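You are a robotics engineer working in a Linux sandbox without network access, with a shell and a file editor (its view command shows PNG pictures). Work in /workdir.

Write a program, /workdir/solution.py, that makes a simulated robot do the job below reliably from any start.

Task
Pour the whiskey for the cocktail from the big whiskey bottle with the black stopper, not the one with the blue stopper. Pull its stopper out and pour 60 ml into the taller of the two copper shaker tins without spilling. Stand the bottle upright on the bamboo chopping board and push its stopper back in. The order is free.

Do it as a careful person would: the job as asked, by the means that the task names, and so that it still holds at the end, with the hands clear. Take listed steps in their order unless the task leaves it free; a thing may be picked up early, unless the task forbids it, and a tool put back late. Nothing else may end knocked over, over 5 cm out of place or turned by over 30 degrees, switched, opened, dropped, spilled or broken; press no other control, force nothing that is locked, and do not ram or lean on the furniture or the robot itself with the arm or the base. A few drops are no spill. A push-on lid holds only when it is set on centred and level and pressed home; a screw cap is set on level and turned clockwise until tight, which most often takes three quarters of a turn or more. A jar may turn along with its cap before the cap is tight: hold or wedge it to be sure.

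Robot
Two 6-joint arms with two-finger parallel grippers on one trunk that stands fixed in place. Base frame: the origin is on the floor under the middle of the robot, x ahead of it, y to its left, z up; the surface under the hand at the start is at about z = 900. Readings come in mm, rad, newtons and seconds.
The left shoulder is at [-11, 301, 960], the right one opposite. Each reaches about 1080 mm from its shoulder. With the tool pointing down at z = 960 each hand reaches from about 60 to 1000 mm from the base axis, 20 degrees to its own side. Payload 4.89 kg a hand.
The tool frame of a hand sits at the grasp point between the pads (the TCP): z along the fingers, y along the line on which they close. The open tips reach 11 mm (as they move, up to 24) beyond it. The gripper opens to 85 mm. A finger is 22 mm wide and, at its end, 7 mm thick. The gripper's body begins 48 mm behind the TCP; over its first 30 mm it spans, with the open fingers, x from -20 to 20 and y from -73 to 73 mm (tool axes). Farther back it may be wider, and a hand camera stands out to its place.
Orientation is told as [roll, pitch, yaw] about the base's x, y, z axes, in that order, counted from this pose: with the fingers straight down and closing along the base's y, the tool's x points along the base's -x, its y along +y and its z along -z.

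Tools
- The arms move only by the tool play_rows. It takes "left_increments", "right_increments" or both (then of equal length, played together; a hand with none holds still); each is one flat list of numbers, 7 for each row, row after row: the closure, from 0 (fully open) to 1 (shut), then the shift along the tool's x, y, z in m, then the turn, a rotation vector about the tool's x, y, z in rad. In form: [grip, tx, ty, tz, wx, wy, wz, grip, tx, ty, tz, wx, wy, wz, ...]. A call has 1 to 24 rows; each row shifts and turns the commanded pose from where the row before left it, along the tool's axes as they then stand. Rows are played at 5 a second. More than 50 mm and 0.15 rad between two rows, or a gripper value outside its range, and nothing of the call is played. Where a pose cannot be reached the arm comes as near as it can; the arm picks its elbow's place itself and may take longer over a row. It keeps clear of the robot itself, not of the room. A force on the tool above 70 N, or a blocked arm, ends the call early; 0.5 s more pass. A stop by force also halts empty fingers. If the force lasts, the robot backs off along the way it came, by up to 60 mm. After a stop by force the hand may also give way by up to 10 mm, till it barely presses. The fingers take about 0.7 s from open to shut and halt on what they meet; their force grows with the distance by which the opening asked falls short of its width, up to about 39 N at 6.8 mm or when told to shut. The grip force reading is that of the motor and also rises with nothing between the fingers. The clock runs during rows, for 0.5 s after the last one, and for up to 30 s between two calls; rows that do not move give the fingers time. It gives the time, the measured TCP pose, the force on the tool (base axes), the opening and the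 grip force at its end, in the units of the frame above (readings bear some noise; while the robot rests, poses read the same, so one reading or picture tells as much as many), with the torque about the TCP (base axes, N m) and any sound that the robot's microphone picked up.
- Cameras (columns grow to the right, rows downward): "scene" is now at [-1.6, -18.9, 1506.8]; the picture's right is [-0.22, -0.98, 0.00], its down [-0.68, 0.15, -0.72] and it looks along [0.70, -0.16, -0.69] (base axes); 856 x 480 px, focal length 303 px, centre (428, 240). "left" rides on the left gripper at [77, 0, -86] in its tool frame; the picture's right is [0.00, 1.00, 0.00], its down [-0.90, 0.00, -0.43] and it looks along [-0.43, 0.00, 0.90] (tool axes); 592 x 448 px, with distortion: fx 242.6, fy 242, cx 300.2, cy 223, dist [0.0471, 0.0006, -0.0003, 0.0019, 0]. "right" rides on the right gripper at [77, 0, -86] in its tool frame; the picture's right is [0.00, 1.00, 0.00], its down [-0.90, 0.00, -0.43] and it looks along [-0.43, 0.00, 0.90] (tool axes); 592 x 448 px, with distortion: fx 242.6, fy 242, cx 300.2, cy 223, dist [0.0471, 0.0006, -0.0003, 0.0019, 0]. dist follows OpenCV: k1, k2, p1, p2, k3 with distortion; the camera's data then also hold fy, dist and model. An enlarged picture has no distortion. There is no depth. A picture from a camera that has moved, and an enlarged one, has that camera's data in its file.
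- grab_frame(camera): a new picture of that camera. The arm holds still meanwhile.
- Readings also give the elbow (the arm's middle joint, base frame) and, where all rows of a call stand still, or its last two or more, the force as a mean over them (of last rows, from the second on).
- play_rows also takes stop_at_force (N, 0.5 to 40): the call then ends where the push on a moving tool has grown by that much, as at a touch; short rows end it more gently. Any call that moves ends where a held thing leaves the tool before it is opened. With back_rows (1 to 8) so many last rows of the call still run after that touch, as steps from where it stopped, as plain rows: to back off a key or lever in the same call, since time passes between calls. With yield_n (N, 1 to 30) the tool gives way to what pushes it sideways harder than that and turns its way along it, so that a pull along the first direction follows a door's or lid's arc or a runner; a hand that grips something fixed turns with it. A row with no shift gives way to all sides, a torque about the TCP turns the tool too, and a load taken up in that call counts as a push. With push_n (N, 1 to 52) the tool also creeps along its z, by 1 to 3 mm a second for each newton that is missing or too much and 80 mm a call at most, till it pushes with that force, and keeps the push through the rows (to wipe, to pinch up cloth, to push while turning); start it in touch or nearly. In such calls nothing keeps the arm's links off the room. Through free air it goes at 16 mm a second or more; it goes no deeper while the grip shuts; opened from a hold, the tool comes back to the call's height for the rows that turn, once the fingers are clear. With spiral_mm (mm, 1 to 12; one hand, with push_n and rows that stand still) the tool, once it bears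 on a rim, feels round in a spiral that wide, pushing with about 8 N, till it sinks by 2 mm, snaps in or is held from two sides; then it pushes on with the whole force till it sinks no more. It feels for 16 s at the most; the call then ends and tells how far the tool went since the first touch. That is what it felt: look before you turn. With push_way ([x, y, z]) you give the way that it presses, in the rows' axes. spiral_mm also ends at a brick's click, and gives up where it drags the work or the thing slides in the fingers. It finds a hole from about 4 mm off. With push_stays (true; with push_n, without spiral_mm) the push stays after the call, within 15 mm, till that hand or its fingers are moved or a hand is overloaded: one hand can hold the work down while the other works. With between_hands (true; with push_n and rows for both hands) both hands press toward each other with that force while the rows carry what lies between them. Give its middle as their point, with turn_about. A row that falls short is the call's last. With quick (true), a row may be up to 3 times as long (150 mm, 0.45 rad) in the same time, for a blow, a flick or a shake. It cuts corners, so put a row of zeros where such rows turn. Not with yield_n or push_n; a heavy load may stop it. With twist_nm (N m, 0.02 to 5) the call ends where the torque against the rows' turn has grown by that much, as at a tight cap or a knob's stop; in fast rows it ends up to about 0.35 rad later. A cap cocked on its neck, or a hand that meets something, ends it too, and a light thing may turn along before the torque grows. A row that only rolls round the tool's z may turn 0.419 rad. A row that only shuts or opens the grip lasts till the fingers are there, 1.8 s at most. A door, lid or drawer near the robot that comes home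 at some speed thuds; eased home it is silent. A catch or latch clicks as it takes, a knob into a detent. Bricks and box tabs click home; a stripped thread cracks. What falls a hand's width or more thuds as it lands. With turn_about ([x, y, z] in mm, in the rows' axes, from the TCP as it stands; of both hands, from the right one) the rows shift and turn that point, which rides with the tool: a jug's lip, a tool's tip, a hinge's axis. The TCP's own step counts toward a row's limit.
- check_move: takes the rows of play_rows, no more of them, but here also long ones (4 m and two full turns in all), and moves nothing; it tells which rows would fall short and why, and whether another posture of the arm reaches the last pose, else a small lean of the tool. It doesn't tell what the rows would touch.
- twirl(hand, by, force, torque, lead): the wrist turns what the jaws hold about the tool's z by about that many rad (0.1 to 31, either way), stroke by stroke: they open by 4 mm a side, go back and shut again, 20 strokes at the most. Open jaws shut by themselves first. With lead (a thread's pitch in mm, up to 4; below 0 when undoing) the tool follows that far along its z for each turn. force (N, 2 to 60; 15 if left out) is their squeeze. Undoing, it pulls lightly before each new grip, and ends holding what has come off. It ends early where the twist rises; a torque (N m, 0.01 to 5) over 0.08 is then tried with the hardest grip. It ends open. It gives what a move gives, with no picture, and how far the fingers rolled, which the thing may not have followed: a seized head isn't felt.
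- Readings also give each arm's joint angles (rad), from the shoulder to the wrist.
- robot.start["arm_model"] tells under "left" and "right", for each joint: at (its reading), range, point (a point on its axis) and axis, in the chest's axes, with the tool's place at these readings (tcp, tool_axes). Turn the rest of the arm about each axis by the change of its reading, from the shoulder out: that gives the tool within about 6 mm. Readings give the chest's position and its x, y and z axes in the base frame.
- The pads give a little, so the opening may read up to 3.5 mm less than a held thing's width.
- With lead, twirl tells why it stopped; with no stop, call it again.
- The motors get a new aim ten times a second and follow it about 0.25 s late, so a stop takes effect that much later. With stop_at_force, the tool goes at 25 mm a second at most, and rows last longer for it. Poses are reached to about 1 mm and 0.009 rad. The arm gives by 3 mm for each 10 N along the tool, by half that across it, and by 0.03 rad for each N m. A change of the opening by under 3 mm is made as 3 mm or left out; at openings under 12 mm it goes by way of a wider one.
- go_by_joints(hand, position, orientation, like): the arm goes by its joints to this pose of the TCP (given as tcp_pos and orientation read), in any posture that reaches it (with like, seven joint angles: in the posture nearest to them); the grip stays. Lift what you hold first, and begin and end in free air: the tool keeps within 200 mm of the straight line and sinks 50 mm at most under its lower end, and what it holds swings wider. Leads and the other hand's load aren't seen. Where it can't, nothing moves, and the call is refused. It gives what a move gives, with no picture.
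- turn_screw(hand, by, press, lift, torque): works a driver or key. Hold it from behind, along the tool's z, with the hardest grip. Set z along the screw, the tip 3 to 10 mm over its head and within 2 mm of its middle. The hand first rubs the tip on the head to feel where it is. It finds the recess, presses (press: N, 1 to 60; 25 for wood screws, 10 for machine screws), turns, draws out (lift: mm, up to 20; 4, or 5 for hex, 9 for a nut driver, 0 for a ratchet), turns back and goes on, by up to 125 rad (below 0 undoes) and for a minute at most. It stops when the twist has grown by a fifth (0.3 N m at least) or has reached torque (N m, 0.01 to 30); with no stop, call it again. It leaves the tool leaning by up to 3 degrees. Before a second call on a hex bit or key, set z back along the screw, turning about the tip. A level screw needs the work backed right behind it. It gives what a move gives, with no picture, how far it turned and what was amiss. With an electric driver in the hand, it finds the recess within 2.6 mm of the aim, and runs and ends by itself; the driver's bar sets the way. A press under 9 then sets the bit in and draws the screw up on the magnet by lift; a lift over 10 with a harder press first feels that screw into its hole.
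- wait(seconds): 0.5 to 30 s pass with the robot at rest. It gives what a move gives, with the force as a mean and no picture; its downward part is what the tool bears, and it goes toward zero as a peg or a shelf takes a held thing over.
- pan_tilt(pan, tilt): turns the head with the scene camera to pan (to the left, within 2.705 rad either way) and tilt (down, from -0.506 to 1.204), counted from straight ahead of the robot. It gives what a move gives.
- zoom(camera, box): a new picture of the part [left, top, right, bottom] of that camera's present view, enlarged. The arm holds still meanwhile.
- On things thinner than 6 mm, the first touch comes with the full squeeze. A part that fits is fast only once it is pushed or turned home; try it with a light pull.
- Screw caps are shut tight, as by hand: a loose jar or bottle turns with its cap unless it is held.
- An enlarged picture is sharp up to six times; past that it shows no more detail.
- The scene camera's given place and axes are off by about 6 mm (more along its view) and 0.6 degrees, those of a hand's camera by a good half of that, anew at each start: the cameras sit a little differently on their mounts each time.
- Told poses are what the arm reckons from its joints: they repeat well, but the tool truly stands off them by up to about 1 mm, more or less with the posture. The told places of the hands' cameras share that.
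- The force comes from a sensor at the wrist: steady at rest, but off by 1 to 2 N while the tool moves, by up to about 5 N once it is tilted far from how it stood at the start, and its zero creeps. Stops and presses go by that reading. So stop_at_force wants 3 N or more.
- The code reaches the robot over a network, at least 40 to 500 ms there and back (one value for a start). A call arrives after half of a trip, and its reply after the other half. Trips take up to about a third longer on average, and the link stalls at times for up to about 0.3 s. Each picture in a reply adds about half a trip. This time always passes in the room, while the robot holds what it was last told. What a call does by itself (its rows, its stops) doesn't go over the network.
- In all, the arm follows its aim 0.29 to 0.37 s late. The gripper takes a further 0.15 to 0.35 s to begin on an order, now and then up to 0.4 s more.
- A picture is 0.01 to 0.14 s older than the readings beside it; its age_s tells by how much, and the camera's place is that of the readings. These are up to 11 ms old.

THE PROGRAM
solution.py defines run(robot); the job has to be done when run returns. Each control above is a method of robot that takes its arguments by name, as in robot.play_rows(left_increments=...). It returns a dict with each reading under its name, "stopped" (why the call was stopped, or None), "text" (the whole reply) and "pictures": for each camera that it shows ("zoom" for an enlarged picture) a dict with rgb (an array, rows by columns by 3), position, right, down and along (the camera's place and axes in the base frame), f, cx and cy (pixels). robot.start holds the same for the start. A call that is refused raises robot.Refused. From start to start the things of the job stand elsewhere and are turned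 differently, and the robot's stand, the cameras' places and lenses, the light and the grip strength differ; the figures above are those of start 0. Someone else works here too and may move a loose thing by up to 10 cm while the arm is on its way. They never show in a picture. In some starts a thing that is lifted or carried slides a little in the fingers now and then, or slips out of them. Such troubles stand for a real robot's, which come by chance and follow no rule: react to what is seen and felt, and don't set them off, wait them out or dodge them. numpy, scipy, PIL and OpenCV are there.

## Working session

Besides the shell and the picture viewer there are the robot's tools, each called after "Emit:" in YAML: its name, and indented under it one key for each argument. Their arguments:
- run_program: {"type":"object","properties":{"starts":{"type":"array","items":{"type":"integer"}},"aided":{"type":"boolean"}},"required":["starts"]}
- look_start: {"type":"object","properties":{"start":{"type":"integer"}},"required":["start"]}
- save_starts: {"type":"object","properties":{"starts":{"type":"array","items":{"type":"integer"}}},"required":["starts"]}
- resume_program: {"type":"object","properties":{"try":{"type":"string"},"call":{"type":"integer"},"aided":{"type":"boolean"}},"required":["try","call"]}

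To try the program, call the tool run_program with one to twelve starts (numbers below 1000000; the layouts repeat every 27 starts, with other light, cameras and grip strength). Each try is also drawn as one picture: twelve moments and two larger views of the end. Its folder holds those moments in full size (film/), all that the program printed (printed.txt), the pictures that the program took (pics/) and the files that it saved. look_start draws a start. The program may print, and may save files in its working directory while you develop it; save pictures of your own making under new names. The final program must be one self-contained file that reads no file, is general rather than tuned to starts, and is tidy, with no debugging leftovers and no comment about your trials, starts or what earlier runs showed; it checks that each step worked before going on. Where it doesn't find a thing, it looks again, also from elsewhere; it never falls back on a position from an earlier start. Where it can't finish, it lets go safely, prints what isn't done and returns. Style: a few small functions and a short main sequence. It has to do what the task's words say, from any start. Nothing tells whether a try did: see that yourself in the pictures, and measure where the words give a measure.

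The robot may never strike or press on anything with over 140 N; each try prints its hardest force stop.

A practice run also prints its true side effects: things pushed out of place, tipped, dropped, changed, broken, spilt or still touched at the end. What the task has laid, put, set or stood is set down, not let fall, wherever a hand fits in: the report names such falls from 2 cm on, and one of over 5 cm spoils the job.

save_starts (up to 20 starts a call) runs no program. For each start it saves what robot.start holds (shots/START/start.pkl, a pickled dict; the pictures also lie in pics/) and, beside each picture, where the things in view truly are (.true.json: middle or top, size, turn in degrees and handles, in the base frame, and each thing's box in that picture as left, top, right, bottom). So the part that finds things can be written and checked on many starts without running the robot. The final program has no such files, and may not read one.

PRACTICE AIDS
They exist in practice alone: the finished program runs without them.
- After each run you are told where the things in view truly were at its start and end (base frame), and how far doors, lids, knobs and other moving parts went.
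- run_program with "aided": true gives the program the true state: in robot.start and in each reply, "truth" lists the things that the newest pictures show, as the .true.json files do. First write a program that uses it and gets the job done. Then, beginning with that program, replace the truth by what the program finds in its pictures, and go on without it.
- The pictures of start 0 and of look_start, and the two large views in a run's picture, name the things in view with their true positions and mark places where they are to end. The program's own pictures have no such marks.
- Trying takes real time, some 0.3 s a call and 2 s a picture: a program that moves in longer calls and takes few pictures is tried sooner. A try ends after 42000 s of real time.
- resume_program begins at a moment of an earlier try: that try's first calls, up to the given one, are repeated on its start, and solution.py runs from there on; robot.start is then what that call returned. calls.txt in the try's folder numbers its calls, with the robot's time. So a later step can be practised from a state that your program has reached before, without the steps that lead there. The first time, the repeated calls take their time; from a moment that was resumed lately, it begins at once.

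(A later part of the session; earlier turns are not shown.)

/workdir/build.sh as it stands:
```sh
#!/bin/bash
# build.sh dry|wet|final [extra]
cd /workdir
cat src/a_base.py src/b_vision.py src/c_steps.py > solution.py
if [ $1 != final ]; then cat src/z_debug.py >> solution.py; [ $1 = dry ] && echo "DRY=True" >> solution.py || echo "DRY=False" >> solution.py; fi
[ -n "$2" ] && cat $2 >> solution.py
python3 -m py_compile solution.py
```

```bash
cd /workdir && cat src/c_steps.py
```

```text
# ---------------------------------------------------------------- moving the bottle

SIDE_GRIP = pose([-21, 0, 105], 0, 20)      # the left hand on the bottle's body
ASIDE = pose([400, 330, 1330], 0, 90)       # the left hand out of the way
PARKED = pose([470, -470, 1380], 0, 90)     # the right hand out of the way
SHOW_AT = np.array([440.0, 0.0, 1440.0])    # the bottle's foot before the head camera
RIGHT_SHOULDER, RIGHT_REACH = np.array([-11.0, -301.0]), 660.0      # seen from above, for the hand over a stopper


class Scene:
    """The robot, and what is known of the things."""

    def __init__(self, robot):
        self.robot = robot
        self.left, self.right = Hand(robot, "left"), Hand(robot, "right")
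        self.cameras = Cameras(robot)
        self.eye_error = np.zeros(3)    # of the left hand's camera, in the hand's axes
        self.neighbours = []    # feet of the other bottles
        self.foot = None        # where the bottle stands, or last stood
        self.azimuth = None     # from which the left hand takes it there
        self.shunned = []       # azimuths from which that has failed
        self.ready = False      # it stands on the board with its wide side along that azimuth
        self.hold = None        # its pose in the left hand
        self.open = False       # its stopper is out
        self.tin = None         # the middle of the tall tin's rim
        self.scale = None       # true lengths on the held bottle over those that the head camera sees
        self.full = None        # the level's depth below the band before the first portion
        self.late = 0.0         # how much farther than reckoned the bottle has to be tipped
        self.poured = 0.0


def off_line(points, start, way, length):
    """How far the points lie, seen from above, from the line that runs from start along way."""
    offset = (np.asarray(points) - start)[..., :2]
    along = np.clip(offset @ way[:2], 0, length)
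    return np.linalg.norm(offset - along[..., None] * way[:2], axis=-1)


def check_eye(scene):
    """Take the left hand aside and find where its camera truly sits."""
    left = scene.left
    left.go(raised(left.aim, max(ASIDE[2, 3] - left.aim[2, 3], 0)), ASIDE, speed=32)
    for azimuth in (0, 25, -25):
        left.move(pose(ASIDE[:3, 3], azimuth, 90))
        error = find_eye_error(scene.cameras.look("left"), left.at)
        if error is not None and np.linalg.norm(error) < 20:
            scene.eye_error = error
            return


def survey(scene):
    """Find the three bottles with the head camera, else with the left hand's."""
    cameras = scene.cameras
    for y in (-100, 150, -350, None):
        if y is None:
            scene.left.move(pose([480, 150, 1400], -35, 60))
            picture = cameras.look("left")
        else:
            target = np.array([700, y, 1090])
            cameras.turn_head(target)
            picture = cameras.zoom("scene", target, 560)
        scene.foot = find_bottle(picture, OPEN_RYE if scene.open else RYE)
        others = [find_bottle(picture, parts) for parts in (WHEAT, BITTERS)]
        scene.neighbours = [foot for foot in others if foot is not None]
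        if scene.foot is not None:
            return
    raise Trouble("the bottle with the black stopper is not to be seen")


def sight_bottle(scene):
    """Look at the neck with the left hand's camera. Returns how far the bottle stands off."""
    picture = scene.cameras.look("left")
    near, eye = scene.foot + UP * BAND_Z, picture["position"]
    for reach in (170, 50):
        if reach == 50:
            picture = scene.cameras.zoom("left", near + UP * 12, 120)
        band = find_band(picture, near, reach, stoppered=not scene.open)
        if band is None:
            raise Trouble("the bottle's neck is not to be seen")
        near = eye + (band[0] - eye) * BAND_WIDTH / band[1]
    front = 1 - BAND_WIDTH / 2 / np.linalg.norm((near - eye)[:2])
    x, y, z = eye + (near - eye) * [1, 1, front] + scene.left.at[:3, :3] @ scene.eye_error - UP * BAND_Z
    before, scene.foot = scene.foot, np.array([x, y, min(COUNTER_Z, BOARD_Z, key=lambda top: abs(top - z))])
    return np.linalg.norm(scene.foot - before)


def neck_grip(foot, azimuth, pitch):
    return drawn_back(pose(foot + UP * 232, azimuth, pitch), 3)


def plan_neck_grip(scene):
    """The azimuth and pitch of a grip that keeps clear of the other bottles and, if any does, is in reach."""
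    def cost(azimuth):
        room = off_line([*scene.neighbours, np.zeros(3)], scene.foot, -heading(azimuth), 250).min()
        return abs(azimuth + 45) - 3 * min(room, 115) + 40 * scene.shunned.count(azimuth)

    azimuths = sorted(range(-85, -4, 10), key=cost)[:6]
    for spare, azimuth, pitch in product((16, 0), azimuths, (30, 22, 15)):
        grip = neck_grip(scene.foot + heading(azimuth) * spare, azimuth, pitch)
        if scene.left.reaches(drawn_back(grip, 170), grip, raised(grip, 40)):
            return azimuth, pitch
    return azimuths[0], 15


def close_in(scene):
    """Go toward the neck, looking twice on the way. Returns the grip's pose."""
    for _ in range(5):
        scene.azimuth, pitch = plan_neck_grip(scene)
        for distance in (170, 60):
            scene.left.move(drawn_back(neck_grip(scene.foot, scene.azimuth, pitch), distance))
            if sight_bottle(scene) > 13:
                break
        else:
            return neck_grip(scene.foot, scene.azimuth, pitch)
    raise Trouble("the bottle does not stay in its place")


def lift_by_neck(scene):
    left = scene.left
    left.jaws(70)
    grip = close_in(scene)
    left.move(drawn_back(grip, 45))
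    if left.feel(grip, 6, speed=5):
        raise Trouble("the hand met something on its way to the neck")
    left.jaws(0)
    if not left.holds(NECK_GAP):
        raise Trouble("the fingers missed the neck")
    bottle = pose(scene.foot, scene.azimuth)
    scene.hold = np.linalg.inv(grip) @ bottle
    carry(scene, raised(bottle, 25), speed=8)
    height = next((h for h in (310, 200, 120, 70) if left.reaches(raised(grip, h + 10))), 25)
    carry(scene, raised(bottle, height), drawn_back(raised(bottle, 310), 160 * (height < 310)))
    if only_stopper_in(left):
        raise Trouble("the bottle has slipped away under its stopper")


def only_stopper_in(hand):
    """Tells whether a raised hand has lost the bottle's weight and kept the stopper."""
    return "pop" in hand.heard and hand.gap < STOPPER_GAP + 3 and hand.force[2] > -3.5


def carry(scene, *places, speed=26.0):
    """Move the held bottle through these poses of its own."""
    gap = scene.left.gap
    scene.left.move(*(place @ np.linalg.inv(scene.hold) for place in places), speed=speed)
    if not scene.left.holds(gap):
        raise Trouble("the bottle slipped out")


def measure_turn(scene):
    """The angle from the hand's azimuth to the bottle's wide side, from three outlines."""
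    foot, turns, scales = SHOW_AT - UP * 125, np.arange(-90.0, 90.0), np.linspace(0.94, 1.06, 25)[:, None]
    misfit = (40 * (scales - 1)) ** 2
    scene.cameras.turn_head(SHOW_AT)
    for azimuth in (-20, -62, -104):
        carry(scene, pose(foot, azimuth))
        picture = scene.cameras.zoom("scene", foot + UP * 120, 330)
        width = np.ptp(find_outline(picture, foot, (60, 130)))
        misfit = misfit + (scales * outline_width(azimuth + turns - 90, foot[0] - picture["position"][0]) - width) ** 2
    if misfit.min() > 40:
        raise Trouble("the bottle's outline does not fit its shape")
    return turns[misfit.min(0).argmin()]


def look_at_board(scene):
    for y in (100, 300, -100):
        board = find_board(scene.cameras.turn_head([550, y, BOARD_Z]))
        if board is not None and len(board[0]):
            return board
    raise Trouble("no free place is to be seen on the chopping board")


def choose_place(scene, turn):
    """A free place on the board, the azimuth for the grip on the body there, and that of the neck grip."""
    places, room, clutter = look_at_board(scene)
    stretch = np.maximum(np.linalg.norm(places[:, :2] - RIGHT_SHOULDER, axis=1) - RIGHT_REACH, 0)
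    options = []
    for azimuth in range(-95, -14, 5):
        neck_azimuth = (azimuth - turn + 145) % 180 - 145
        lanes = [off_line([*clutter, np.zeros(3)], place, -heading(azimuth), 300).min() for place in places]
        strain = 0.1 * abs(azimuth + 60) + max(abs(neck_azimuth + 55) - 45, 0)
        worth = np.minimum(room, 80) + np.minimum(lanes, 55) - 0.05 * places[:, 1] - strain - 2 * stretch
        for x in (490, 530, 570):
            best = (worth - 0.05 * np.abs(places[:, 0] - x)).argmax()
            options.append((0.05 * x - worth[best], azimuth, neck_azimuth, best))
    for _, azimuth, neck_azimuth, best in sorted(options):
        place = places[best]
        down = pose(place, neck_azimuth) @ np.linalg.inv(scene.hold)
        cramped = place + [-30, 10, 0]
        views = [body_view(cramped, a) for a in (neck_azimuth, azimuth)]
        if scene.left.reaches(down, *views, drawn_back(pose(cramped, azimuth), 80) @ SIDE_GRIP):
            return place, azimuth, neck_azimuth
    raise Trouble("no free place on the chopping board is in reach")


def let_go(scene):
    """Loosen the grip, sink by as much as the bottle has slid so that no finger hooks the stopper, and leave."""
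    left = scene.left
    slid = (left.at @ scene.hold)[2, 3] - scene.foot[2]
    left.jaws(left.gap + 7)
    left.go(raised(left.aim, -np.clip(slid, 0, 12)), speed=5)
    left.jaws(85)
    scene.hold = None
    left.go(pose(-heading(scene.azimuth) * 80) @ left.aim)


def set_down(scene, feel_from=110):
    """Lower the held bottle over scene.foot till it bears, and let it go."""
    left, place = scene.left, pose(scene.foot, scene.azimuth)
    height = min((left.at @ scene.hold)[2, 3] - scene.foot[2], 300)
    carry(scene, raised(place, height), raised(place, min(height, feel_from)), speed=22)
    left.rest()
    hanging = left.force[2]
    for goal, speed in ((min(height, 30), 5), (-20, 2), (-20, 2), (-20, 2)):
        if left.feel(raised(place, goal) @ np.linalg.inv(scene.hold), 5, speed):
            left.go(raised(left.aim, -2.5))
            left.rest()
            if left.force[2] > hanging + 4:
                return let_go(scene)
    raise Trouble("nothing was felt under the bottle")


def bring_to_board(scene):
    """Stand the bottle on the board with a narrow side toward the left hand."""
    check_eye(scene)
    survey(scene)
    lift_by_neck(scene)
    scene.foot, azimuth, scene.azimuth = choose_place(scene, measure_turn(scene))
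    set_down(scene)
    scene.azimuth, scene.ready = azimuth, True


def body_view(foot, azimuth):
    """Where the left hand looks from before it takes the body."""
    return pose(foot, azimuth) @ pose([-98, 0, 110]) @ SIDE_GRIP


def locate_bottle(scene):
    """Go round the bottle on the board to its narrow side and sight it from there."""
    now = np.degrees(np.arctan2(scene.left.aim[1, 0], scene.left.aim[0, 0]))
    scene.left.move(*(body_view(scene.foot, azimuth) for azimuth in np.linspace(now, scene.azimuth, 5)))
    if sight_bottle(scene) > 28:
        raise Trouble("the bottle has been moved")
    scene.foot[2] = BOARD_Z


def take_body(scene):
    """Grip the bottle across its thickness as it stands on the board."""
    left = scene.left
    if scene.hold is not None:
        return
    if not scene.ready:
        bring_to_board(scene)
    locate_bottle(scene)
    bottle = pose(scene.foot, scene.azimuth)
    left.move(drawn_back(bottle, 80) @ SIDE_GRIP, drawn_back(bottle, 55) @ SIDE_GRIP)
    left.feel(bottle @ SIDE_GRIP, 5, speed=4)
    if np.linalg.norm((left.at - bottle @ SIDE_GRIP)[:3, 3]) > 6:
        raise Trouble("the hand met something on its way to the body")
    left.jaws(0)
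    if not left.holds(BODY_GAP):
        raise Trouble("the fingers do not lie flat on the bottle")
    scene.hold = np.linalg.inv(left.at) @ bottle


# ---------------------------------------------------------------- the stopper

def draw_stopper(scene):
    take_body(scene)
    if scene.open:
        return
    right = scene.right
    grip = pose(scene.foot + UP * (STOPPER_TOP + 3), scene.azimuth, 90)
    right.move(raised(grip, 65), raised(grip, 35))
    if right.feel(grip, 6, speed=5):
        raise Trouble("the hand met something on its way to the stopper")
    right.jaws(0)
    if not right.holds(STOPPER_GAP):
        raise Trouble("the fingers missed the stopper")
    right.move(raised(grip, 45), speed=3)
    if not right.holds(STOPPER_GAP):
        raise Trouble("the stopper slipped out of the fingers")
    scene.open = True
    right.go(raised(grip, 65), PARKED, speed=32)


def take_over_stopper(scene):
    """Take a stopper that rides on the left hand's fingers, its bottle gone, into the right hand."""
    left, right = scene.left, scene.right
    level = pose([460, -20, 1240], -60)
    grip = level @ pose([6, 0, 31], 0, 90)
    left.move(raised(left.aim, max(1240 - left.aim[2, 3], 0)), level, speed=18)
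    right.move(raised(grip, 40), grip)
    right.jaws(0)
    left.jaws(85)
    scene.open, scene.hold, scene.ready, left.heard = True, None, False, ""
    right.move(raised(grip, 40), PARKED)
    if not right.holds(STOPPER_GAP):
        raise Trouble("the fingers missed the stopper")


def measure_cork(scene):
    """Show the stopper to the head camera. Returns the pose of the cork's tip in the right hand."""
    place = np.array([430.0, -200.0, 1410.0])
    x, y, z = place - scene.cameras.turn_head(place)["position"]
    sight = pose(place, np.degrees(np.arctan2(y, x)), np.degrees(np.arctan2(-z, np.hypot(x, y))))
    scene.right.move(sight @ pose([0, 0, 0], -90, 90))
    if not scene.right.holds(STOPPER_GAP):
        raise Trouble("the stopper slipped out of the fingers")
    return find_cork(scene.cameras.zoom("scene", place - UP * 17, 140), scene.right.at)


def snapped(hand):
    return hand.heard.rfind("snap") > hand.heard.rfind("pop")


def seat_stopper(scene):
    """Feel the cork into the mouth, push it down and let it go."""
    right = scene.right
    touch = pose(scene.foot + UP * MOUTH_Z, scene.azimuth) @ np.linalg.inv(measure_cork(scene))
    right.move(raised(touch, 45), raised(touch, 20))
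    right.rest()
    if not right.feel(raised(touch, -25), 5, speed=2):
        raise Trouble("the bottle was not felt under the cork")
    pushes = [{"push_n": 9}, {"push_n": 25, "spiral_mm": 7}]
    while right.at[2, 3] > touch[2, 3] - 10 and not snapped(right):
        if not pushes or not right.holds(STOPPER_GAP):
            raise Trouble("the cork did not find the mouth")
        right.play([right.aim] * 6, push_way=list(-right.at[2, :3] @ TOOL_AXES), **pushes.pop(0))
    if not snapped(right) and np.linalg.norm((right.at[:3, 3] - scene.foot)[:2]) > 14:
        raise Trouble("the cork sank beside the neck")
    right.jaws(70)
    scene.open = False
    right.go(raised(right.aim, 50))


def push_stopper(scene):
    right = scene.right
    scene.open = scene.open and right.holds(STOPPER_GAP)    # else it has to be seen in the neck
    take_body(scene)
    if scene.open:
        seat_stopper(scene)
    if not snapped(right):
        top = pose(scene.foot + UP * (STOPPER_TOP + 24), scene.azimuth, 90)
        right.move(raised(top, 35))
        right.jaws(0)
        right.feel(raised(top, -10), 5, speed=2)
        right.play([right.aim] * 10, push_n=50)
        right.go(raised(top, 35))
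    if not snapped(right):
        raise Trouble("the stopper did not snap home")
    right.go(PARKED, speed=32)
    let_go(scene)
    locate_bottle(scene)


# ---------------------------------------------------------------- pouring

READY_TILT = 68.0       # short of pouring, however full the bottle is


def flow_tilt(ullage):
    """The tilt at which whiskey starts to run when its level stands that far below the band."""
    return 78.7 + (ullage - 85.5) / 5.25


def tilt_for(portion):
    """How far beyond that tilt one tip has to go to pour so many ml."""
    return (max(portion, 0) / 3.65) ** (2 / 3)


def sight_band(scene, picture):
    """Where the head camera sees the front of the held bottle's band."""
    neck = (scene.left.at @ scene.hold @ [0, 0, BAND_Z, 1])[:3]
    band = find_band(picture, neck + np.cross(UP, sideways(picture, neck)) * BAND_WIDTH / 2, 60)
    if band is None or abs(band[0][2] - neck[2]) > 40:
        raise Trouble("the bottle has slid far in the fingers")
    return band[0]


def lift_by_body(scene):
    take_body(scene)
    go_to_tin(scene)
    carry(scene, pose(scene.foot + UP * 25, scene.azimuth), speed=8)
    carry(scene, pose(scene.foot + UP * 200, scene.azimuth))
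    neck = scene.foot + UP * (200 + BAND_Z)
    scene.cameras.turn_head(neck)
    sight_band(scene, scene.cameras.zoom("scene", neck, 220))


def read_ullage(scene):
    """Hold the bottle up straight, however it has slid. Returns the level's depth below the band."""
    left = scene.left
    for _ in range(6):
        carry(scene, pose(SHOW_AT, -90))
        scene.cameras.turn_head(SHOW_AT + UP * 110)
        left.rest()
        foot = (left.at @ scene.hold)[:3, 3]
        picture = scene.cameras.zoom("scene", foot + UP * 125, 350)
        band, edges = sight_band(scene, picture), find_outline(picture, foot, (25, 60))
        offset = (band - foot) @ sideways(picture, foot) - edges.mean()
        neck = pose([foot[0], *band[1:]] + view_error(picture, left.at), -90, np.degrees(-offset / (BAND_Z - 42)))
        before, scene.hold = scene.hold, np.linalg.inv(left.at) @ neck @ pose(-UP * BAND_Z)
        if np.linalg.norm((np.linalg.inv(scene.hold) - SIDE_GRIP)[:3, 3]) > 27:
            raise Trouble("the bottle has slid far in the fingers")
        if np.linalg.norm(turn_between(before, scene.hold)) < 0.025 and abs(before - scene.hold)[:3, 3].max() < 6:
            scene.scale = scene.scale or outline_width(0, foot[0] - picture["position"][0]) / np.ptp(edges)
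            return scene.scale * (band[2] - find_level(picture, foot, edges[0] + 0.45 * offset))
    raise Trouble("the bottle keeps sliding in the fingers")


def go_to_tin(scene):
    """Find the tall tin with the right hand's camera and bring that hand to watch it."""
    for shift in ([0, 0, 0], [60, 170, 0], [-60, -130, 0]):
        scene.right.move(pose(shift) @ PARKED)
        scene.tin = find_tin(scene.cameras.look("right"), [520, -280], 330)
        if scene.tin is not None:
            scene.right.move(pose(scene.tin + [60, -190, 250], 0, 90))
            tin_stays(scene)
            return
    raise Trouble("the tall shaker tin is not to be seen")


def tin_stays(scene):
    """Look at the tin again; tells whether it stands where it stood."""
    tin = find_tin(scene.cameras.look("right"), scene.tin, 150)
    if tin is None:
        raise Trouble("the tall shaker tin is not to be seen")
    before, scene.tin = scene.tin, tin
    return np.linalg.norm(tin - before) < 8


def over_tin(scene, tilt):
    """The bottle's pose with its neck just over the tin's rim and its body clear of the other bottles."""
    azimuth = max((-90, -75, -60, -45), key=lambda a: min(
        off_line([*scene.neighbours, np.zeros(3)], scene.tin, -heading(a), 270).min(), 90))
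    return pose(scene.tin - heading(azimuth) * TIN_RADIUS + UP * 38, azimuth, tilt) @ pose(-UP * (MOUTH_Z - 34))


def true_up(scene):
    """Take the held bottle's tilt from a picture. Tells whether it was about as believed."""
    bottle = scene.left.at @ scene.hold
    middle = (bottle @ [0, 0, 125, 1])[:3]
    scene.cameras.turn_head(middle)
    lean = find_lean(scene.cameras.zoom("scene", middle, 230), bottle)
    scene.hold = pose([0, 0, 0], 0, lean) @ scene.hold
    return abs(lean) < 1.5


def lower_to_tin(scene):
    """Bring the neck over the tin, tipped a little short of pouring."""
    for _ in range(4):
        carry(scene, raised(over_tin(scene, 50), 190))
        if not tin_stays(scene):
            continue
        carry(scene, raised(over_tin(scene, READY_TILT), 50), over_tin(scene, READY_TILT), speed=18)
        for _ in range(3):
            steady = true_up(scene)
            if not tin_stays(scene):
                break
            if steady:
                return
            carry(scene, over_tin(scene, READY_TILT))
        carry(scene, raised(scene.left.at @ scene.hold, 130))
    raise Trouble("the tin or the bottle does not stay in its place")


def tip(scene, start, beyond):
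    """Tip the bottle for a moment that far beyond the tilt at which it starts to run."""
    rise = (1 - np.cos(np.linspace(0, np.pi, 6))) / 2
    up = np.r_[np.linspace(READY_TILT, start - 8, 5)[:-1], start - 8 + (beyond + 8) * rise]
    places = [over_tin(scene, tilt) for tilt in np.r_[up[1:], [up[-1]] * 3, up[::-1]]]
    if scene.left.play([place @ np.linalg.inv(scene.hold) for place in places]):
        scene.left.go(places[0] @ np.linalg.inv(scene.hold))


def pour(scene):
    """Pour in portions, each sized from the level that the one before has left."""
    lift_by_body(scene)
    ullage = read_ullage(scene)
    scene.full = scene.full or ullage
    for _ in range(10):
        scene.poured = (ullage - scene.full) * ML_PER_MM
        missing = WANTED_ML - scene.poured
        if missing < 3:
            return set_down(scene)
        beyond = tilt_for(missing if missing < 30 else 0.55 * missing)
        lower_to_tin(scene)
        tip(scene, flow_tilt(ullage) + scene.late, beyond)
        carry(scene, raised(over_tin(scene, READY_TILT), 50), raised(over_tin(scene, 50), 190), speed=20)
        before, ullage = ullage, read_ullage(scene)
        scene.late += beyond - tilt_for((ullage - before) * ML_PER_MM)
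    raise Trouble("the whiskey does not run")


# ---------------------------------------------------------------- the job

def recover(scene):
    """After a trouble: stand the bottle down if it is held, and bring both hands clear."""
    left, right = scene.left, scene.right
    if not scene.open:
        right.jaws(70)
    right.go(raised(right.aim, max(1265 - right.aim[2, 3], 0)), PARKED)
    if scene.hold is not None:
        left.jaws(0)
    if scene.hold is None or left.gap < 15:
        left.jaws(85)
        left.go(drawn_back(left.aim, 85))
        scene.hold, scene.ready = None, False
        scene.shunned.append(scene.azimuth)
        return
    offset = (left.at @ scene.hold)[:3, 3] - scene.foot
    if offset[2] > 20 and only_stopper_in(left):
        return take_over_stopper(scene)
    if np.linalg.norm(offset[:2]) > 30:
        left.go(raised(left.aim, np.clip(300 - offset[2], 0, 190)))
    elif offset[2] < 3:
        return let_go(scene)
    set_down(scene, feel_from=300)


def lay_stopper_down(scene):
    """Put a stopper that has not gone back down on the counter."""
    right = scene.right
    right.move(PARKED)
    low = pose(find_bare_counter(scene.cameras.look("right")) + UP * 70, 0, 90)
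    right.move(raised(low, 200), low)
    if not right.feel(raised(low, -50), 4):
        raise Trouble("the counter was not felt under the stopper")
    right.jaws(50)
    right.go(raised(low, 200))


def attempt(scene, step):
    """Do a step, recovering and starting it afresh after a trouble. Tells whether it was done."""
    for _ in range(5):
        try:
            step(scene)
            return True
        except (Trouble, scene.robot.Refused) as trouble:
            print("Trouble:", trouble)
            if step is not recover and not attempt(scene, recover):
                break
    return False


def run(robot):
    scene = Scene(robot)
    scene.right.go(PARKED, speed=32)
    opened = attempt(scene, draw_stopper)
    poured = opened and attempt(scene, pour)
    closed = opened and attempt(scene, push_stopper)
    if scene.open and scene.right.holds(STOPPER_GAP):
        attempt(scene, lay_stopper_down)
    print(f"Measured out: {scene.poured:.0f} ml.")
    if not poured:
        print(f"Not done: pouring {WANTED_ML:.0f} ml into the tall tin.")
    if not closed:
        print("Not done: standing the bottle on the board with its stopper pushed back in.")
```

```bash
cd /workdir && cat src/b_vision.py; cat src/z_debug.py
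```

```text
# ---------------------------------------------------------------- pictures

def pixels(picture, points):
    offset = np.asarray(points, float) - picture["position"]
    depth = np.maximum(offset @ picture["along"], 1.0)
    x, y = offset @ picture["right"] / depth, offset @ picture["down"] / depth
    if "dist" in picture:
        k1, k2, p1, p2, _ = picture["dist"]
        r2 = x * x + y * y
        bulge = 1 + r2 * (k1 + r2 * k2)
        x, y = (x * bulge + 2 * p1 * x * y + p2 * (r2 + 2 * x * x),
                y * bulge + 2 * p2 * x * y + p1 * (r2 + 2 * y * y))
    return picture["cx"] + picture["f"] * x, picture["cy"] + picture.get("fy", picture["f"]) * y


def sample(picture, image, points):
    """The values of an image of the picture's size at a grid of points in the room."""
    u, v = pixels(picture, points)
    return cv2.remap(image, u.astype(np.float32), v.astype(np.float32), cv2.INTER_LINEAR)


def grid(origin, across, columns, down, rows):
    return origin + np.asarray(columns)[None, :, None] * across + np.asarray(rows)[:, None, None] * down


def level_grid(xs, ys, height):
    return grid(UP * height, heading(0), xs, heading(90), ys)


def sideways(picture, points):
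    """The level direction square to the camera's line of sight, to its left."""
    left = np.cross(UP, points - picture["position"])
    return left / np.linalg.norm(left, axis=-1, keepdims=True)


def ramp(values, low, high):
    return np.clip((values - low) / (high - low), 0, 1).astype(np.float32)


def tints(colour):
    """How far each pixel has each of the colours that tell the things apart, 0 to 1."""
    red, green, blue = np.moveaxis(colour, -1, 0)
    total = red + green + blue + 0.08
    out = {"green": (ramp((green - red) / total, 0.02, 0.10) * ramp((green - blue) / total, -0.05, -0.01)
                     * ramp((blue - red) / total, -0.04, 0.0)),     # the band's, not that of leaves
           "blue": ramp((blue - green) / total, 0.04, 0.12),
           "amber": ramp((red - blue) / total, 0.10, 0.34),
           "white": ramp(colour.min(-1), 0.45, 0.7)}
    out["black"] = ramp(colour.max(-1), 0.45, 0.28) * (1 - out["blue"]) * (1 - out["amber"])
    return out


class Cameras:
    """Takes pictures and adds "colour", balanced so that the marble top is white."""

    def __init__(self, robot):
        self.robot, self.white, self.last = robot, {}, {}
        for name, picture in robot.start["pictures"].items():
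            rgb = picture["rgb"].reshape(-1, 3).astype(np.float32)
            rgb = rgb[rgb.max(1) < 252]
            self.white[name] = np.median(rgb[rgb.min(1) >= np.percentile(rgb.min(1), 85)], axis=0)

    def balanced(self, name, picture):
        return dict(picture, colour=picture["rgb"].astype(np.float32) / self.white[name])

    def look(self, name):
        self.last[name] = self.balanced(name, self.robot.grab_frame(camera=name)["pictures"][name])
        return self.last[name]

    def turn_head(self, target):
        x, y, z = np.asarray(target) - UP * 1550
        self.robot.pan_tilt(pan=float(np.arctan2(y, x)), tilt=float(np.arctan2(-z, np.hypot(x, y))))
        return self.look("scene")

    def zoom(self, name, target, span):
        """An enlargement, span mm high at target. The camera stands as at its last look."""
        picture = self.last[name]
        size = np.array(picture["rgb"].shape[1::-1])
        share = span / np.linalg.norm(target - picture["position"]) * picture["f"] / size[1]
        half = size / 2 * np.clip(share, 1 / 6, 0.9)
        middle = np.clip(pixels(picture, target), half, size - half)
        box = [int(n) for n in (*(middle - half), *(middle + half))]
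        return self.balanced(name, self.robot.zoom(camera=name, box=box)["pictures"]["zoom"])


# ---------------------------------------------------------------- finding things

# What a bottle looks like from the side, part by part: its tint, its height,
# offsets from the axis where that tint is, and offsets where it is not.
OPEN_RYE = [("green", 232, (-10, 0, 10), (-24, 24)), ("not green", 268, (-8, 0, 8), ()),
            ("not green", 200, (-12, 0, 12), ()), ("not green", 175, (-20, 0, 20), ())]
RYE = [("black", 268, (-11, 0, 11), (-28, 28)), *OPEN_RYE]
WHEAT = [("blue", 268, (-11, 0, 11), (-28, 28)), ("blue", 232, (-10, 0, 10), (-24, 24))]
BITTERS = [("black", 164, (-8, 0, 8), (-24, 24)), ("black", 112, (-16, 0, 16), (-36, 36)),
           ("not green", 112, (-16, 0, 16), ()), ("white", 50, (-14, 0, 14), ())]


def find_bottle(picture, parts):
    """Roughly where the foot of such a bottle stands, or None."""
    feet = level_grid(np.arange(350, 1100, 5.0), np.arange(-500, 350, 3.0), COUNTER_Z)
    left, tint, score = sideways(picture, feet), tints(picture["colour"]), 1
    tint["green"] = cv2.morphologyEx(tint["green"], cv2.MORPH_CLOSE, np.ones((5, 5)))
    tint["not green"] = 1 - tint["green"]
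    for name, height, inside, outside in parts:
        shown = [sample(picture, tint[name], feet + UP * height + left * offset) for offset in inside + outside]
        part = np.mean(shown[:len(inside)], axis=0) - sum(shown[len(inside):]) / 2.5
        score = score * np.clip(part + 0.1 * (name == "white"), 0, 1) ** 0.5
    score = cv2.GaussianBlur(score, (0, 0), 1.0)
    return feet[np.unravel_index(score.argmax(), score.shape)] if score.max() > 0.3 else None


def span_of(profile, places, level):
    """The first and the last place where the profile passes level."""
    above = np.flatnonzero(profile > level)
    if len(above) == 0 or above[0] == 0 or above[-1] == len(profile) - 1:
        return None
    return np.array([np.interp(level, profile[[outer, inner]], places[[outer, inner]])
                     for outer, inner in ((above[0] - 1, above[0]), (above[-1] + 1, above[-1]))])


def find_band(picture, near, reach, stoppered=False):
    """The middle and the width of the neck's band as seen in the upright plane through near."""
    left = sideways(picture, near)
    across, heights = np.arange(-reach, reach, 0.33), np.arange(-55, 75, 0.33)
    colour = sample(picture, picture["colour"], grid(near, left, across, UP, heights))
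    tint = tints(cv2.GaussianBlur(colour, (0, 0), 1))
    mask = cv2.morphologyEx((tint["green"] > 0.5).astype(np.uint8), cv2.MORPH_OPEN, np.ones((5, 5)))
    mask = cv2.morphologyEx(mask, cv2.MORPH_CLOSE, np.ones((31, 13)))
    found = []
    for x, y, w, h, area in cv2.connectedComponentsWithStats(mask)[2][1:]:
        if not (45 < w < 170 and 0.4 < h / w < 1.0 and area > 0.6 * w * h) or x < 22 or y < 10:
            continue
        head = tint["black"][y + h // 2 + w: y + h // 2 + int(1.25 * w), x:x + w]
        if stoppered and (head.size == 0 or head.mean() < 0.5):
            continue
        columns, rows = slice(x - 22, x + w + 22), slice(y - 10, y + h + 10)
        excess = np.maximum(colour[rows, columns, 1] - colour[rows, columns, 0], 0) * (tint["green"][rows, columns] > 0)
        wide = np.percentile(excess, 75, axis=0)
        tall = np.percentile(excess[:, 22 + w // 5:22 + w - w // 5], 75, axis=1)
        sides = span_of(wide, across[columns], 0.4 * np.median(wide[22:-22]))
        ends = span_of(tall, heights[rows], 0.5 * np.median(tall[10:-10]))
        if sides is not None and ends is not None:
            found.append((near + left * sides.mean() + UP * ends.mean(), sides[1] - sides[0]))
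    return min(found, key=lambda band: np.linalg.norm(band[0] - near), default=None)


def find_outline(picture, foot, heights):
    """The bottle's right and left edge between those heights, as offsets from its axis."""
    across = np.arange(-88, 88, 0.25)
    strip = sample(picture, picture["colour"],
                   grid(foot, sideways(picture, foot), across, UP, np.arange(*heights)))
    profile = cv2.GaussianBlur(strip.mean(0, keepdims=True), (0, 0), 1.5)[0]
    edges = span_of(np.abs(np.gradient(profile, across, axis=0)).max(1), across, 0.025)
    if edges is None:
        raise Trouble("the bottle's outline is not to be seen")
    return edges


def outline_width(slant, distance):
    """How wide the bottle looks from that far when its wide side is turned by slant."""
    cos, sin, edges = np.cos(np.radians(slant)), np.sin(np.radians(slant)), []
    for x, y in np.array([[1, 1], [1, -1], [-1, 1], [-1, -1]]) * [HALF_WIDTH - CORNER, HALF_DEPTH - CORNER]:
        edges += [(x * cos - y * sin + side) * distance / (distance + x * sin + y * cos) for side in (-CORNER, CORNER)]
    return np.ptp(edges, axis=0)


def find_level(picture, foot, edge):
    """The height of the whiskey, read just inside the bottle's right edge, beside the label."""
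    left = sideways(picture, foot)
    heights = np.arange(40, 200, 0.1)
    front = foot + np.cross(UP, left) * (HALF_DEPTH - 4.5)
    strip = sample(picture, picture["colour"], grid(front, left, 0.95 * edge + np.arange(3, 8, 0.25), UP, heights))
    red, _, blue = np.moveaxis(strip, -1, 0)
    amber = ((red - blue) / (strip.sum(-1) + 0.3)).mean(1)
    step = np.argmax(np.cumsum(amber - (amber[:200].mean() + amber[-200:].mean()) / 2))
    if not 60 < step < len(heights) - 60 or amber[step - 50:step].mean() < amber[step:step + 50].mean() + 0.08:
        raise Trouble("the whiskey's level is not to be seen")
    below, above = amber[step - 45:step - 20].mean(), amber[step + 20:step + 45].mean()
    return foot[2] + heights[step - 20] + 0.1 * ramp(amber[step - 20:step + 20], above, below).sum()


def view_error(picture, hand):
    """The shift that corrects what is seen beside the hand, from the lowest corner of its camera's housing."""
    offsets = np.arange(-35, 35, 0.5)
    corner = (hand @ HOUSING_CORNER)[:3]
    shade = sample(picture, picture["colour"], grid(corner, hand[:3, 0], offsets, hand[:3, 2], offsets)).mean(-1)
    dark = np.argwhere(cv2.GaussianBlur(shade, (0, 0), 1) < 0.6 * np.median(shade[:8]))
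    if len(dark) < 100:
        raise Trouble("the hand is not to be seen")
    up, forward = offsets[0] + 0.5 * dark[:6].mean(0)
    return -forward * hand[:3, 0] - up * hand[:3, 2]


def find_lean(picture, bottle):
    """By how much the bottle's long edges are tipped beyond those of the given pose."""
    leans, across, along = np.arange(-9, 9.01, 0.1), np.arange(-120, 62, 0.4), np.arange(-75.0, 75.0)
    sharpness = []
    for lean in leans:
        face = bottle @ pose([0, -HALF_DEPTH, 90], 0, lean)
        strip = sample(picture, picture["colour"], grid(face[:3, 3], face[:3, 0], across, face[:3, 2], along))
        sharpness.append(np.square(np.diff(strip.mean(0), axis=0)).sum())
    if max(sharpness) < 2 * np.median(sharpness):
        raise Trouble("the bottle's edges are not to be seen")
    return leans[cv2.GaussianBlur(np.array([sharpness]), (0, 0), 2).argmax()]


def fit_outline(solid, corners, size):
    """How well a polygon, drawn in a patch of that size, fits at best, and the patch's column and row there."""
    shape = cv2.fillPoly(np.zeros(size, np.float32), [np.round(corners * 16).astype(np.int32)], 1, shift=4)
    edges = shape - cv2.GaussianBlur(shape, (0, 0), 4)
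    _, fit, _, place = cv2.minMaxLoc(cv2.matchTemplate(solid, edges, cv2.TM_CCORR))
    return fit / np.maximum(edges, 0).sum(), *place


def find_eye_error(picture, hand):
    """How far an open hand's camera sits off its told place, in the hand's axes, from the fingertips; or None."""
    step, middle, tips = 0.2, (hand @ [8, 0, -11, 1])[:3], []
    offsets = np.arange(-18, 30, step)
    for outward in (-hand[:3, 1], hand[:3, 1]):
        plane = grid(middle + outward * 42.5, outward, offsets, hand[:3, 2], offsets)
        solid = ramp(sample(picture, picture["colour"], plane).max(-1), 0.85, 0.35)
        fit, column, row = fit_outline(solid, FINGER_OUTLINE / step + 25, (100, 110))
        if fit < 0.25:
            return None
        tips.append(plane[row + 25, column + 25])
    _, gap, skew = (tips[1] - tips[0]) @ hand[:3, :3]
    eye = middle - (np.mean(tips, axis=0) - picture["position"]) * 85 / gap
    return (eye - picture["position"]) @ hand[:3, :3] if abs(skew) < 1.2 else None


def find_cork(picture, hand):
    """The pose of the cork's tip in a hand that is seen along its closing line, before the wall."""
    step = 0.25
    across, along = np.arange(-58, 58, step), np.arange(-40, 75, step)
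    colour = sample(picture, picture["colour"], grid(hand[:3, 3], hand[:3, 2], across, hand[:3, 0], along))
    wall = np.linspace(colour[:, :15].mean(1), colour[:, -15:].mean(1), len(across), axis=1)
    solid = ramp((np.abs(colour - wall) / (wall + 0.02)).max(-1), 0.08, 0.25)
    solid = cv2.morphologyEx(solid, cv2.MORPH_CLOSE, np.ones((7, 7)))
    tip, fits = np.array([140, 220]), []
    for lean in np.arange(-25, 25.1, 0.5):
        corners = STOPPER_OUTLINE @ pose([0, 0, 0], lean)[:2, :2] / step + tip
        fits.append((*fit_outline(solid, corners, (250, 280)), lean))
    fit, *corner, lean = max(fits)
    column, row = tip + corner
    finger = span_of(solid[row - 190:row - 160].mean(0), across, 0.9)
    if finger is None or fit < 0.25 or abs(across[column] - finger.mean()) > 14:
        raise Trouble("the stopper is not to be seen between the fingers")
    return pose([CORK_REACH, 0, across[column] - finger.mean()], 0, -90 - lean)


def rim_scores(picture, middles):
    """How well a dark mouth of the tall tin's size and height shows at each of these places."""
    shade = np.log(cv2.GaussianBlur(picture["colour"].mean(-1), (0, 0), 0.6) + 0.05)
    seen = np.ones_like(shade)
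    steps = []
    for way in map(heading, range(0, 360, 10)):
        outside, inside = middles + way * (TIN_RADIUS + 2), middles + way * (TIN_RADIUS - 4)
        step = sample(picture, shade, outside) - sample(picture, shade, inside)
        steps.append(ramp(step, 0, 0.8) * sample(picture, seen, outside))
    return np.mean(steps, axis=0)


def find_tin(picture, near, reach):
    """The middle of the tall tin's rim, or None."""
    for half, step in ((reach, 3.0), (6, 0.5)):
        offsets = np.arange(-half, half + step, step)
        middles = level_grid(near[0] + offsets, near[1] + offsets, COUNTER_Z + TIN_HEIGHT)
        scores = cv2.GaussianBlur(rim_scores(picture, middles), (0, 0), 1 / step)
        near = middles[np.unravel_index(scores.argmax(), scores.shape)]
    return near if scores.max() > 0.55 else None


def find_board(picture):
    """Places on the board with room for the bottle's foot, their room, and what lies on the board."""
    step = 3.0
    places = level_grid(np.arange(290, 900, step), np.arange(-300, 550, step), BOARD_Z)
    colour = cv2.GaussianBlur(sample(picture, picture["colour"], places), (0, 0), 1.5) + 0.03
    red, green, blue = np.moveaxis(colour, -1, 0)
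    wood = ((blue < 0.6 * red) & (green > 0.55 * red) & (green < 0.85 * red) & (red > 0.4)).astype(np.uint8)
    count, labels, stats, _ = cv2.connectedComponentsWithStats(cv2.morphologyEx(wood, cv2.MORPH_OPEN, np.ones((9, 9))))
    if count < 2 or stats[1:, 4].max() * step ** 2 < 40000:
        return None
    board = labels == 1 + stats[1:, 4].argmax()
    hues = np.log(np.dstack([red, (green / red) ** 3, blue / red]))
    bare = board & (np.abs(hues - np.median(hues[board], axis=0)).max(-1) < 0.3)
    whole = cv2.fillConvexPoly(np.zeros_like(wood), cv2.convexHull(cv2.findNonZero(board.astype(np.uint8))), 1)
    clutter = (cv2.erode(whole, np.ones((11, 11))) > 0) & ~bare
    clutter = cv2.morphologyEx(clutter.astype(np.uint8), cv2.MORPH_OPEN, np.ones((3, 3))) > 0
    room = cv2.distanceTransform(((whole > 0) & ~clutter).astype(np.uint8), cv2.DIST_L2, 5) * step
    roomy = room[::3, ::3] > 60
    return places[::3, ::3][roomy], room[::3, ::3][roomy], places[::3, ::3][clutter[::3, ::3]]


def find_bare_counter(picture):
    """The middle of the widest stretch of bare marble before the right arm."""
    places = level_grid(np.arange(380, 800, 3.0), np.arange(-700, -280, 3.0), COUNTER_Z)
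    bare = sample(picture, tints(picture["colour"])["white"], places) > 0.3
    room = cv2.distanceTransform(np.pad(bare, 1).astype(np.uint8), cv2.DIST_L2, 5)[1:-1, 1:-1]
    return places[np.unravel_index(room.argmax(), room.shape)]




# ======== development only
np.set_printoptions(legacy='1.25', precision=1, suppress=True, linewidth=200)
import traceback, builtins
LOG = open('log.txt', 'w')
def print(*a):
    builtins.print(*a, file=LOG, flush=True)
    if str(a[0]).startswith(('Trouble', 'END', 'Not done', 'Traceback')): builtins.print(*[str(x)[-300:] for x in a])
class Spy:
    def __init__(s, robot):
        s.robot, s.start, s.n, s.truth, s.r = robot, robot.start, 0, {}, dict(robot.start)
        s.Refused = robot.Refused; s.fresh = {}
    def __getattr__(s, name):
        def call(**kw):
            r = getattr(s.robot, name)(**kw); s.n += 1
            if 'time' in r: s.r = r
            s.fresh = {}
            for t in r.get('truth', []):
                k = t['name']
                if k == 'cork stopper' and abs((t['yaw'] - 142)) < 2 and t['centre'][2] == 1158 and t['centre'][0] > 690 and t['centre'][1] < -150: continue
                s.truth[k] = s.fresh[k] = t
            extra = {k: v for k, v in r.items() if not k.startswith(('left_', 'right_', 'left j', 'right j', 'chest', 'head', 'time', 'text', 'pictures', 'truth', 'taken', 'every', 'stopped in')) and v is not None and 'times;' not in k and name != 'check_move'}
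            if 'as much as was asked' in extra.get('stopped', ''): extra['stopped'] = extra['stopped'][:17] + ' touch'
            opts = {k: v for k, v in kw.items() if 'increments' not in k and k != 'push_way'} if name == 'play_rows' else {}
            if extra or opts:
                h = 'left' if 'left_increments' in kw else 'right'
                print(f'   #{s.n} t={s.r["time"]} {name} {opts} {h}', r.get(h + '_tcp_pos'), 'F', r.get(h + '_force'), 'gap', r.get(h + '_finger_gap'), str(extra)[:330])
            if name == 'grab_frame' or name == 'zoom':
                for k, h in (('rye whiskey bottle', 'left'), ('cork stopper', 'right')):
                    H = getattr(SC[0], h) if SC else None
                    if k in s.fresh and H is not None and H.closure == 1:
                        t = s.fresh[k]; p = (np.linalg.inv(H.at) @ [*t['centre'], 1])[:3]
                        if h not in LAST or np.linalg.norm(p - LAST[h]) > 2:
                            LAST[h] = p; print(f'   #{s.n} t={s.r["time"]} in {h}', p, 'tilt', t['tilt'], 'yaw', t['yaw'], 'gap', H.gap)
            return r
        return call
SC = []; SPY = []; LAST = {}
def _trace(name, after=None):
    f = globals()[name]
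    def g(*a, **k):
        n0 = SPY[0].n; out = f(*a, **k)
        print(f'{name} #{n0}-{SPY[0].n} t={SPY[0].r["time"]}', after(out, *a) if after else '')
        return out
    globals()[name] = g
def _err(k, p):
    t = SPY[0].truth.get(k)
    return None if t is None or p is None else (np.array(p) - t['centre'])[:2]
def _rye():
    t = SPY[0].truth.get('rye whiskey bottle'); return t and (t['centre'], t['yaw'], t['tilt'])
def _cork():
    t = SPY[0].truth.get('cork stopper')
    return t and ((np.linalg.inv(SC[0].right.at) @ [*t['centre'], 1])[:3], t['tilt'])
_init = Scene.__init__
def _i(self, robot): _init(self, robot); SC.append(self)
Scene.__init__ = _i
_trace('survey', lambda o, s: ('err', _err('rye whiskey bottle', s.foot), s.neighbours))
_trace('sight_bottle', lambda o, s: (round(float(o), 1), 'err', _err('rye whiskey bottle', s.foot), _rye()))
_trace('locate_bottle', lambda o, s: ('err', _err('rye whiskey bottle', s.foot)))
_trace('plan_neck_grip', lambda o, s: o)
_trace('measure_turn', lambda o, s: (o, 'true', _rye() and (_rye()[1] + 104 + 90) % 180 - 90))
_trace('choose_place', lambda o, s, t: o)
_trace('measure_cork', lambda o, s: ('tip', o[:3, 3], 'middle', (o @ [0, 0, 16.5, 1])[:3], 'tilt', round(float(np.degrees(o[2, 2])), 1), 'true', _cork()))
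_trace('tin_stays', lambda o, s: (o, 'err', _err('large copper shaker tin', s.tin)))
_trace('find_lean', lambda o, p, b: ('lean', round(float(o), 2), 'believed', round(float(np.degrees(np.arccos(b[2, 2]))), 2), 'true', _rye()))
_trace('find_eye_error', lambda o, p, h: o)
_trace('view_error', lambda o, p, h: o)
_trace('set_down')
_trace('read_ullage', lambda o, s: ('ullage', round(float(o), 2), 'ml', round(float((o - (s.full or o)) * ML_PER_MM), 1), 'hold', (s.hold @ [0, 0, 129, 1])[:3], 'true', _rye() and (np.linalg.inv(s.left.at) @ [*_rye()[0], 1])[:3]))
_trace('draw_stopper')
_trace('push_stopper', lambda o, s: s.right.heard)
_outline = find_outline
def find_outline(*a):
    o = _outline(*a); print('      outline', o, round(float(np.ptp(o)), 1)); return o
_jaws = Hand.jaws
def _j(s, o):
    _jaws(s, o)
    if o == 0: print('   shut', s.side, s.gap, s.force)
Hand.jaws = _j
_tip = tip
def tip(scene, start, beyond):
    print('tip #%d start' % SPY[0].n, round(start, 2), 'beyond', round(beyond, 2), 'poured', round(scene.poured, 1))
    if DRY:
        _tip(scene, 77, -7); globals()['WANTED_ML'] = -100
    else:
        _tip(scene, start, beyond)
        b = scene.left.at @ scene.hold; print('   after tip:'); find_lean(scene.cameras.zoom('scene', (b @ [0, 0, 125, 1])[:3], 230), b)
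_run = run
def run(robot):
    SPY.append(Spy(robot))
    try:
        _run(SPY[0])
        s = SC[0]
        if not DRY and not s.open and s.tin is not None:
            s.right.move(PARKED, pose(s.tin + [77, 0, 130], 0, 90)); s.cameras.look('right'); s.cameras.zoom('right', s.tin, 130)
            s.right.move(PARKED)
    except Exception: print(traceback.format_exc())
    t = SPY[0].truth.get('cork stopper')
    print('END poured', round(SC[0].poured, 1), 'heard', SC[0].right.heard, t and (t['centre'], t['tilt']))
```

```bash
cd /workdir && ls runs/037_start207 runs/037_start207/film; cat runs/037_start207/printed.txt; sed -n 120,190p runs/037_start207/calls.txt | cut -c1-220
```

```text
runs/037_start207:
calls.txt
film
film.png
pics
printed.txt
solution.py

runs/037_start207/film:
00_0s.png
01_32s.png
02_63s.png
03_116s.png
04_148s.png
05_182s.png
06_241s.png
07_333s.png
08_378s.png
09_448s.png
10_482s.png
11_547s.png
Trouble: nothing was felt under the bottle
Trouble: nothing was felt under the bottle
Trouble: nothing was felt under the bottle
Trouble: nothing was felt under the bottle
Trouble: the left hand did not get through (out of reach)
Trouble: the left hand did not get through (out of reach)
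Trouble: the left hand did not get through (out of reach)
Measured out: 64 ml.
120 187.3 s grab_frame
121 188.5 s wait
122 188.7 s zoom
123 190.3 s play_rows
124 191.4 s pan_tilt
125 191.7 s grab_frame
126 192.9 s wait
127 193.1 s zoom
128 199.4 s play_rows
129 200.6 s wait
130 204.9 s play_rows
131 208.8 s play_rows
132 210.7 s play_rows
133 211.9 s wait
134 214.2 s play_rows
135 216.0 s play_rows
136 218.6 s wait
137 221.7 s play_rows
138 223.8 s play_rows
139 225.0 s wait
140 227.3 s play_rows
141 228.5 s play_rows
142 229.8 s play_rows
143 230.9 s wait
144 232.3 s play_rows
145 234.9 s play_rows
146 236.2 s play_rows
147 237.4 s wait
148 239.6 s play_rows
149 241.0 s play_rows
150 242.0 s wait
151 243.5 s play_rows
152 244.9 s play_rows
153 246.0 s wait
154 247.5 s play_rows
155 248.6 s play_rows
156 249.9 s play_rows
157 251.1 s wait
158 252.4 s play_rows
159 253.9 s play_rows
160 255.5 s play_rows
161 257.9 s wait
162 261.1 s play_rows
163 262.4 s play_rows
164 263.6 s wait
165 266.5 s play_rows
166 267.8 s play_rows
167 269.0 s wait
168 270.3 s play_rows
169 271.5 s play_rows
170 272.8 s play_rows
171 274.0 s wait
172 275.3 s play_rows
173 277.2 s play_rows
174 278.5 s play_rows
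175 280.1 s wait
176 283.4 s play_rows
177 284.7 s play_rows
178 285.8 s wait
179 288.0 s play_rows
180 289.5 s play_rows
181 290.2 s wait
182 291.6 s play_rows
183 293.3 s play_rows
184 296.1 s play_rows
185 298.1 s play_rows
186 299.6 s play_rows
187 300.8 s play_rows
188 301.7 s play_rows
189 303.0 s play_rows
190 304.2 s play_rows
```

```bash
cd /workdir && ./build.sh wet && md5sum solution.py
```

```text
62c90987cb7b2700fa71ca992e773a9b  solution.py
```

Emit:
run_program:
  starts: [207,200]
  aided: true

```text
start 207: the program ran to its end; ended at 260 s after 138 calls; force stops 0; side effects: none; picture: runs/038_start207/film.png
truly, at the start (base frame, mm): rye whiskey bottle middle [600.0, -89.0, 1029.0], turned 129.0 degrees; large copper shaker tin middle [367.0, -188.0, 988.0], turned 36.0 degrees; chopping board top [478.0, 192.0, 918.0], turned 88.0 degrees; cork stopper middle [600.0, -89.0, 1158.0], turned 129.0 degrees; bitters cap middle [520.0, -96.0, 1062.0], turned 112.0 degrees; cork stopper middle [704.0, -159.0, 1158.0], turned 142.0 degrees; bitters bottle middle [520.0, -96.0, 984.0], turned 112.0 degrees; half-lifted orange peel middle [518.0, 213.0, 968.0], turned 90.0 degrees; gilt glass mug middle [536.0, -294.0, 946.0], turned 18.0 degrees; part-peeled orange middle [491.0, 237.0, 955.0], turned 90.0 degrees; torn orange end middle [432.0, -17.0, 917.0], turned 90.0 degrees; gilt rocks glass middle [385.0, -400.0, 946.0], turned 110.0 degrees; bamboo chopping board middle [478.0, 192.0, 909.0], turned 88.0 degrees; tall copper jigger middle [500.0, -465.0, 961.0], turned 90.0 degrees; orange peel middle [551.0, 201.0, 923.0]; wheat whiskey bottle middle [704.0, -159.0, 1029.0], turned 142.0 degrees
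truly, at the end (base frame, mm): rye whiskey bottle middle [445.0, 82.0, 1047.0], turned 114.0 degrees; large copper shaker tin middle [367.0, -188.0, 988.0], turned 36.0 degrees; cork stopper middle [445.0, 82.0, 1176.0], turned 105.0 degrees; bamboo chopping board middle [478.0, 192.0, 909.0], turned 88.0 degrees; torn orange end middle [432.0, -17.0, 917.0], turned 90.0 degrees; bitters cap middle [520.0, -96.0, 1062.0], turned 112.0 degrees; bitters bottle middle [520.0, -96.0, 984.0], turned 112.0 degrees; black muddler middle [490.0, -575.0, 1004.0], turned 90.0 degrees; tall copper jigger middle [500.0, -465.0, 961.0], turned 90.0 degrees; small copper shaker tin middle [375.0, -515.0, 964.0], turned 90.0 degrees; cork stopper middle [704.0, -159.0, 1158.0], turned 142.0 degrees
truly, parts that move: syrup pump slides from 0 (shut) to 13 (open) mm: -0 at the start, -0 to -0 on the way, -0 at the end
END poured 59.3 heard popsnap ([445.0, 82.0, 1176.0], 0)

start 200: the program ran to its end; ended at 258 s after 147 calls; force stops 0; side effects: none; picture: runs/038_start200/film.png
truly, at the start (base frame, mm): rye whiskey bottle middle [838.0, -49.0, 1029.0], turned -107.0 degrees; large copper shaker tin middle [493.0, -171.0, 988.0], turned -64.0 degrees; chopping board top [578.0, 143.0, 918.0], turned 88.0 degrees; bitters cap middle [620.0, -145.0, 1062.0], turned 112.0 degrees
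truly, at the end (base frame, mm): rye whiskey bottle middle [480.0, 53.0, 1047.0], turned -75.0 degrees; large copper shaker tin middle [493.0, -171.0, 988.0], turned -64.0 degrees; chopping board top [578.0, 143.0, 918.0], turned 88.0 degrees; cork stopper middle [480.0, 53.0, 1176.0], turned -84.0 degrees; part-peeled orange middle [591.0, 188.0, 955.0], turned 90.0 degrees; half-lifted orange peel middle [618.0, 163.0, 968.0], turned 90.0 degrees; bamboo chopping board middle [578.0, 143.0, 909.0], turned 88.0 degrees; orange peel middle [651.0, 152.0, 923.0]; torn orange end middle [532.0, -67.0, 917.0], turned 90.0 degrees; bitters cap middle [620.0, -145.0, 1062.0], turned 112.0 degrees; bitters bottle middle [620.0, -145.0, 984.0], turned 112.0 degrees; small copper shaker tin middle [475.0, -565.0, 964.0], turned 90.0 degrees; tall copper jigger middle [600.0, -515.0, 961.0], turned 90.0 degrees; black muddler middle [590.0, -625.0, 1004.0], turned 90.0 degrees
truly, parts that move: syrup pump slides from 0 (shut) to 13 (open) mm: -0 at the start, -0 to -0 on the way, -0 at the end
END poured 61.3 heard popsnap ([480.0, 53.0, 1176.0], 0)
```

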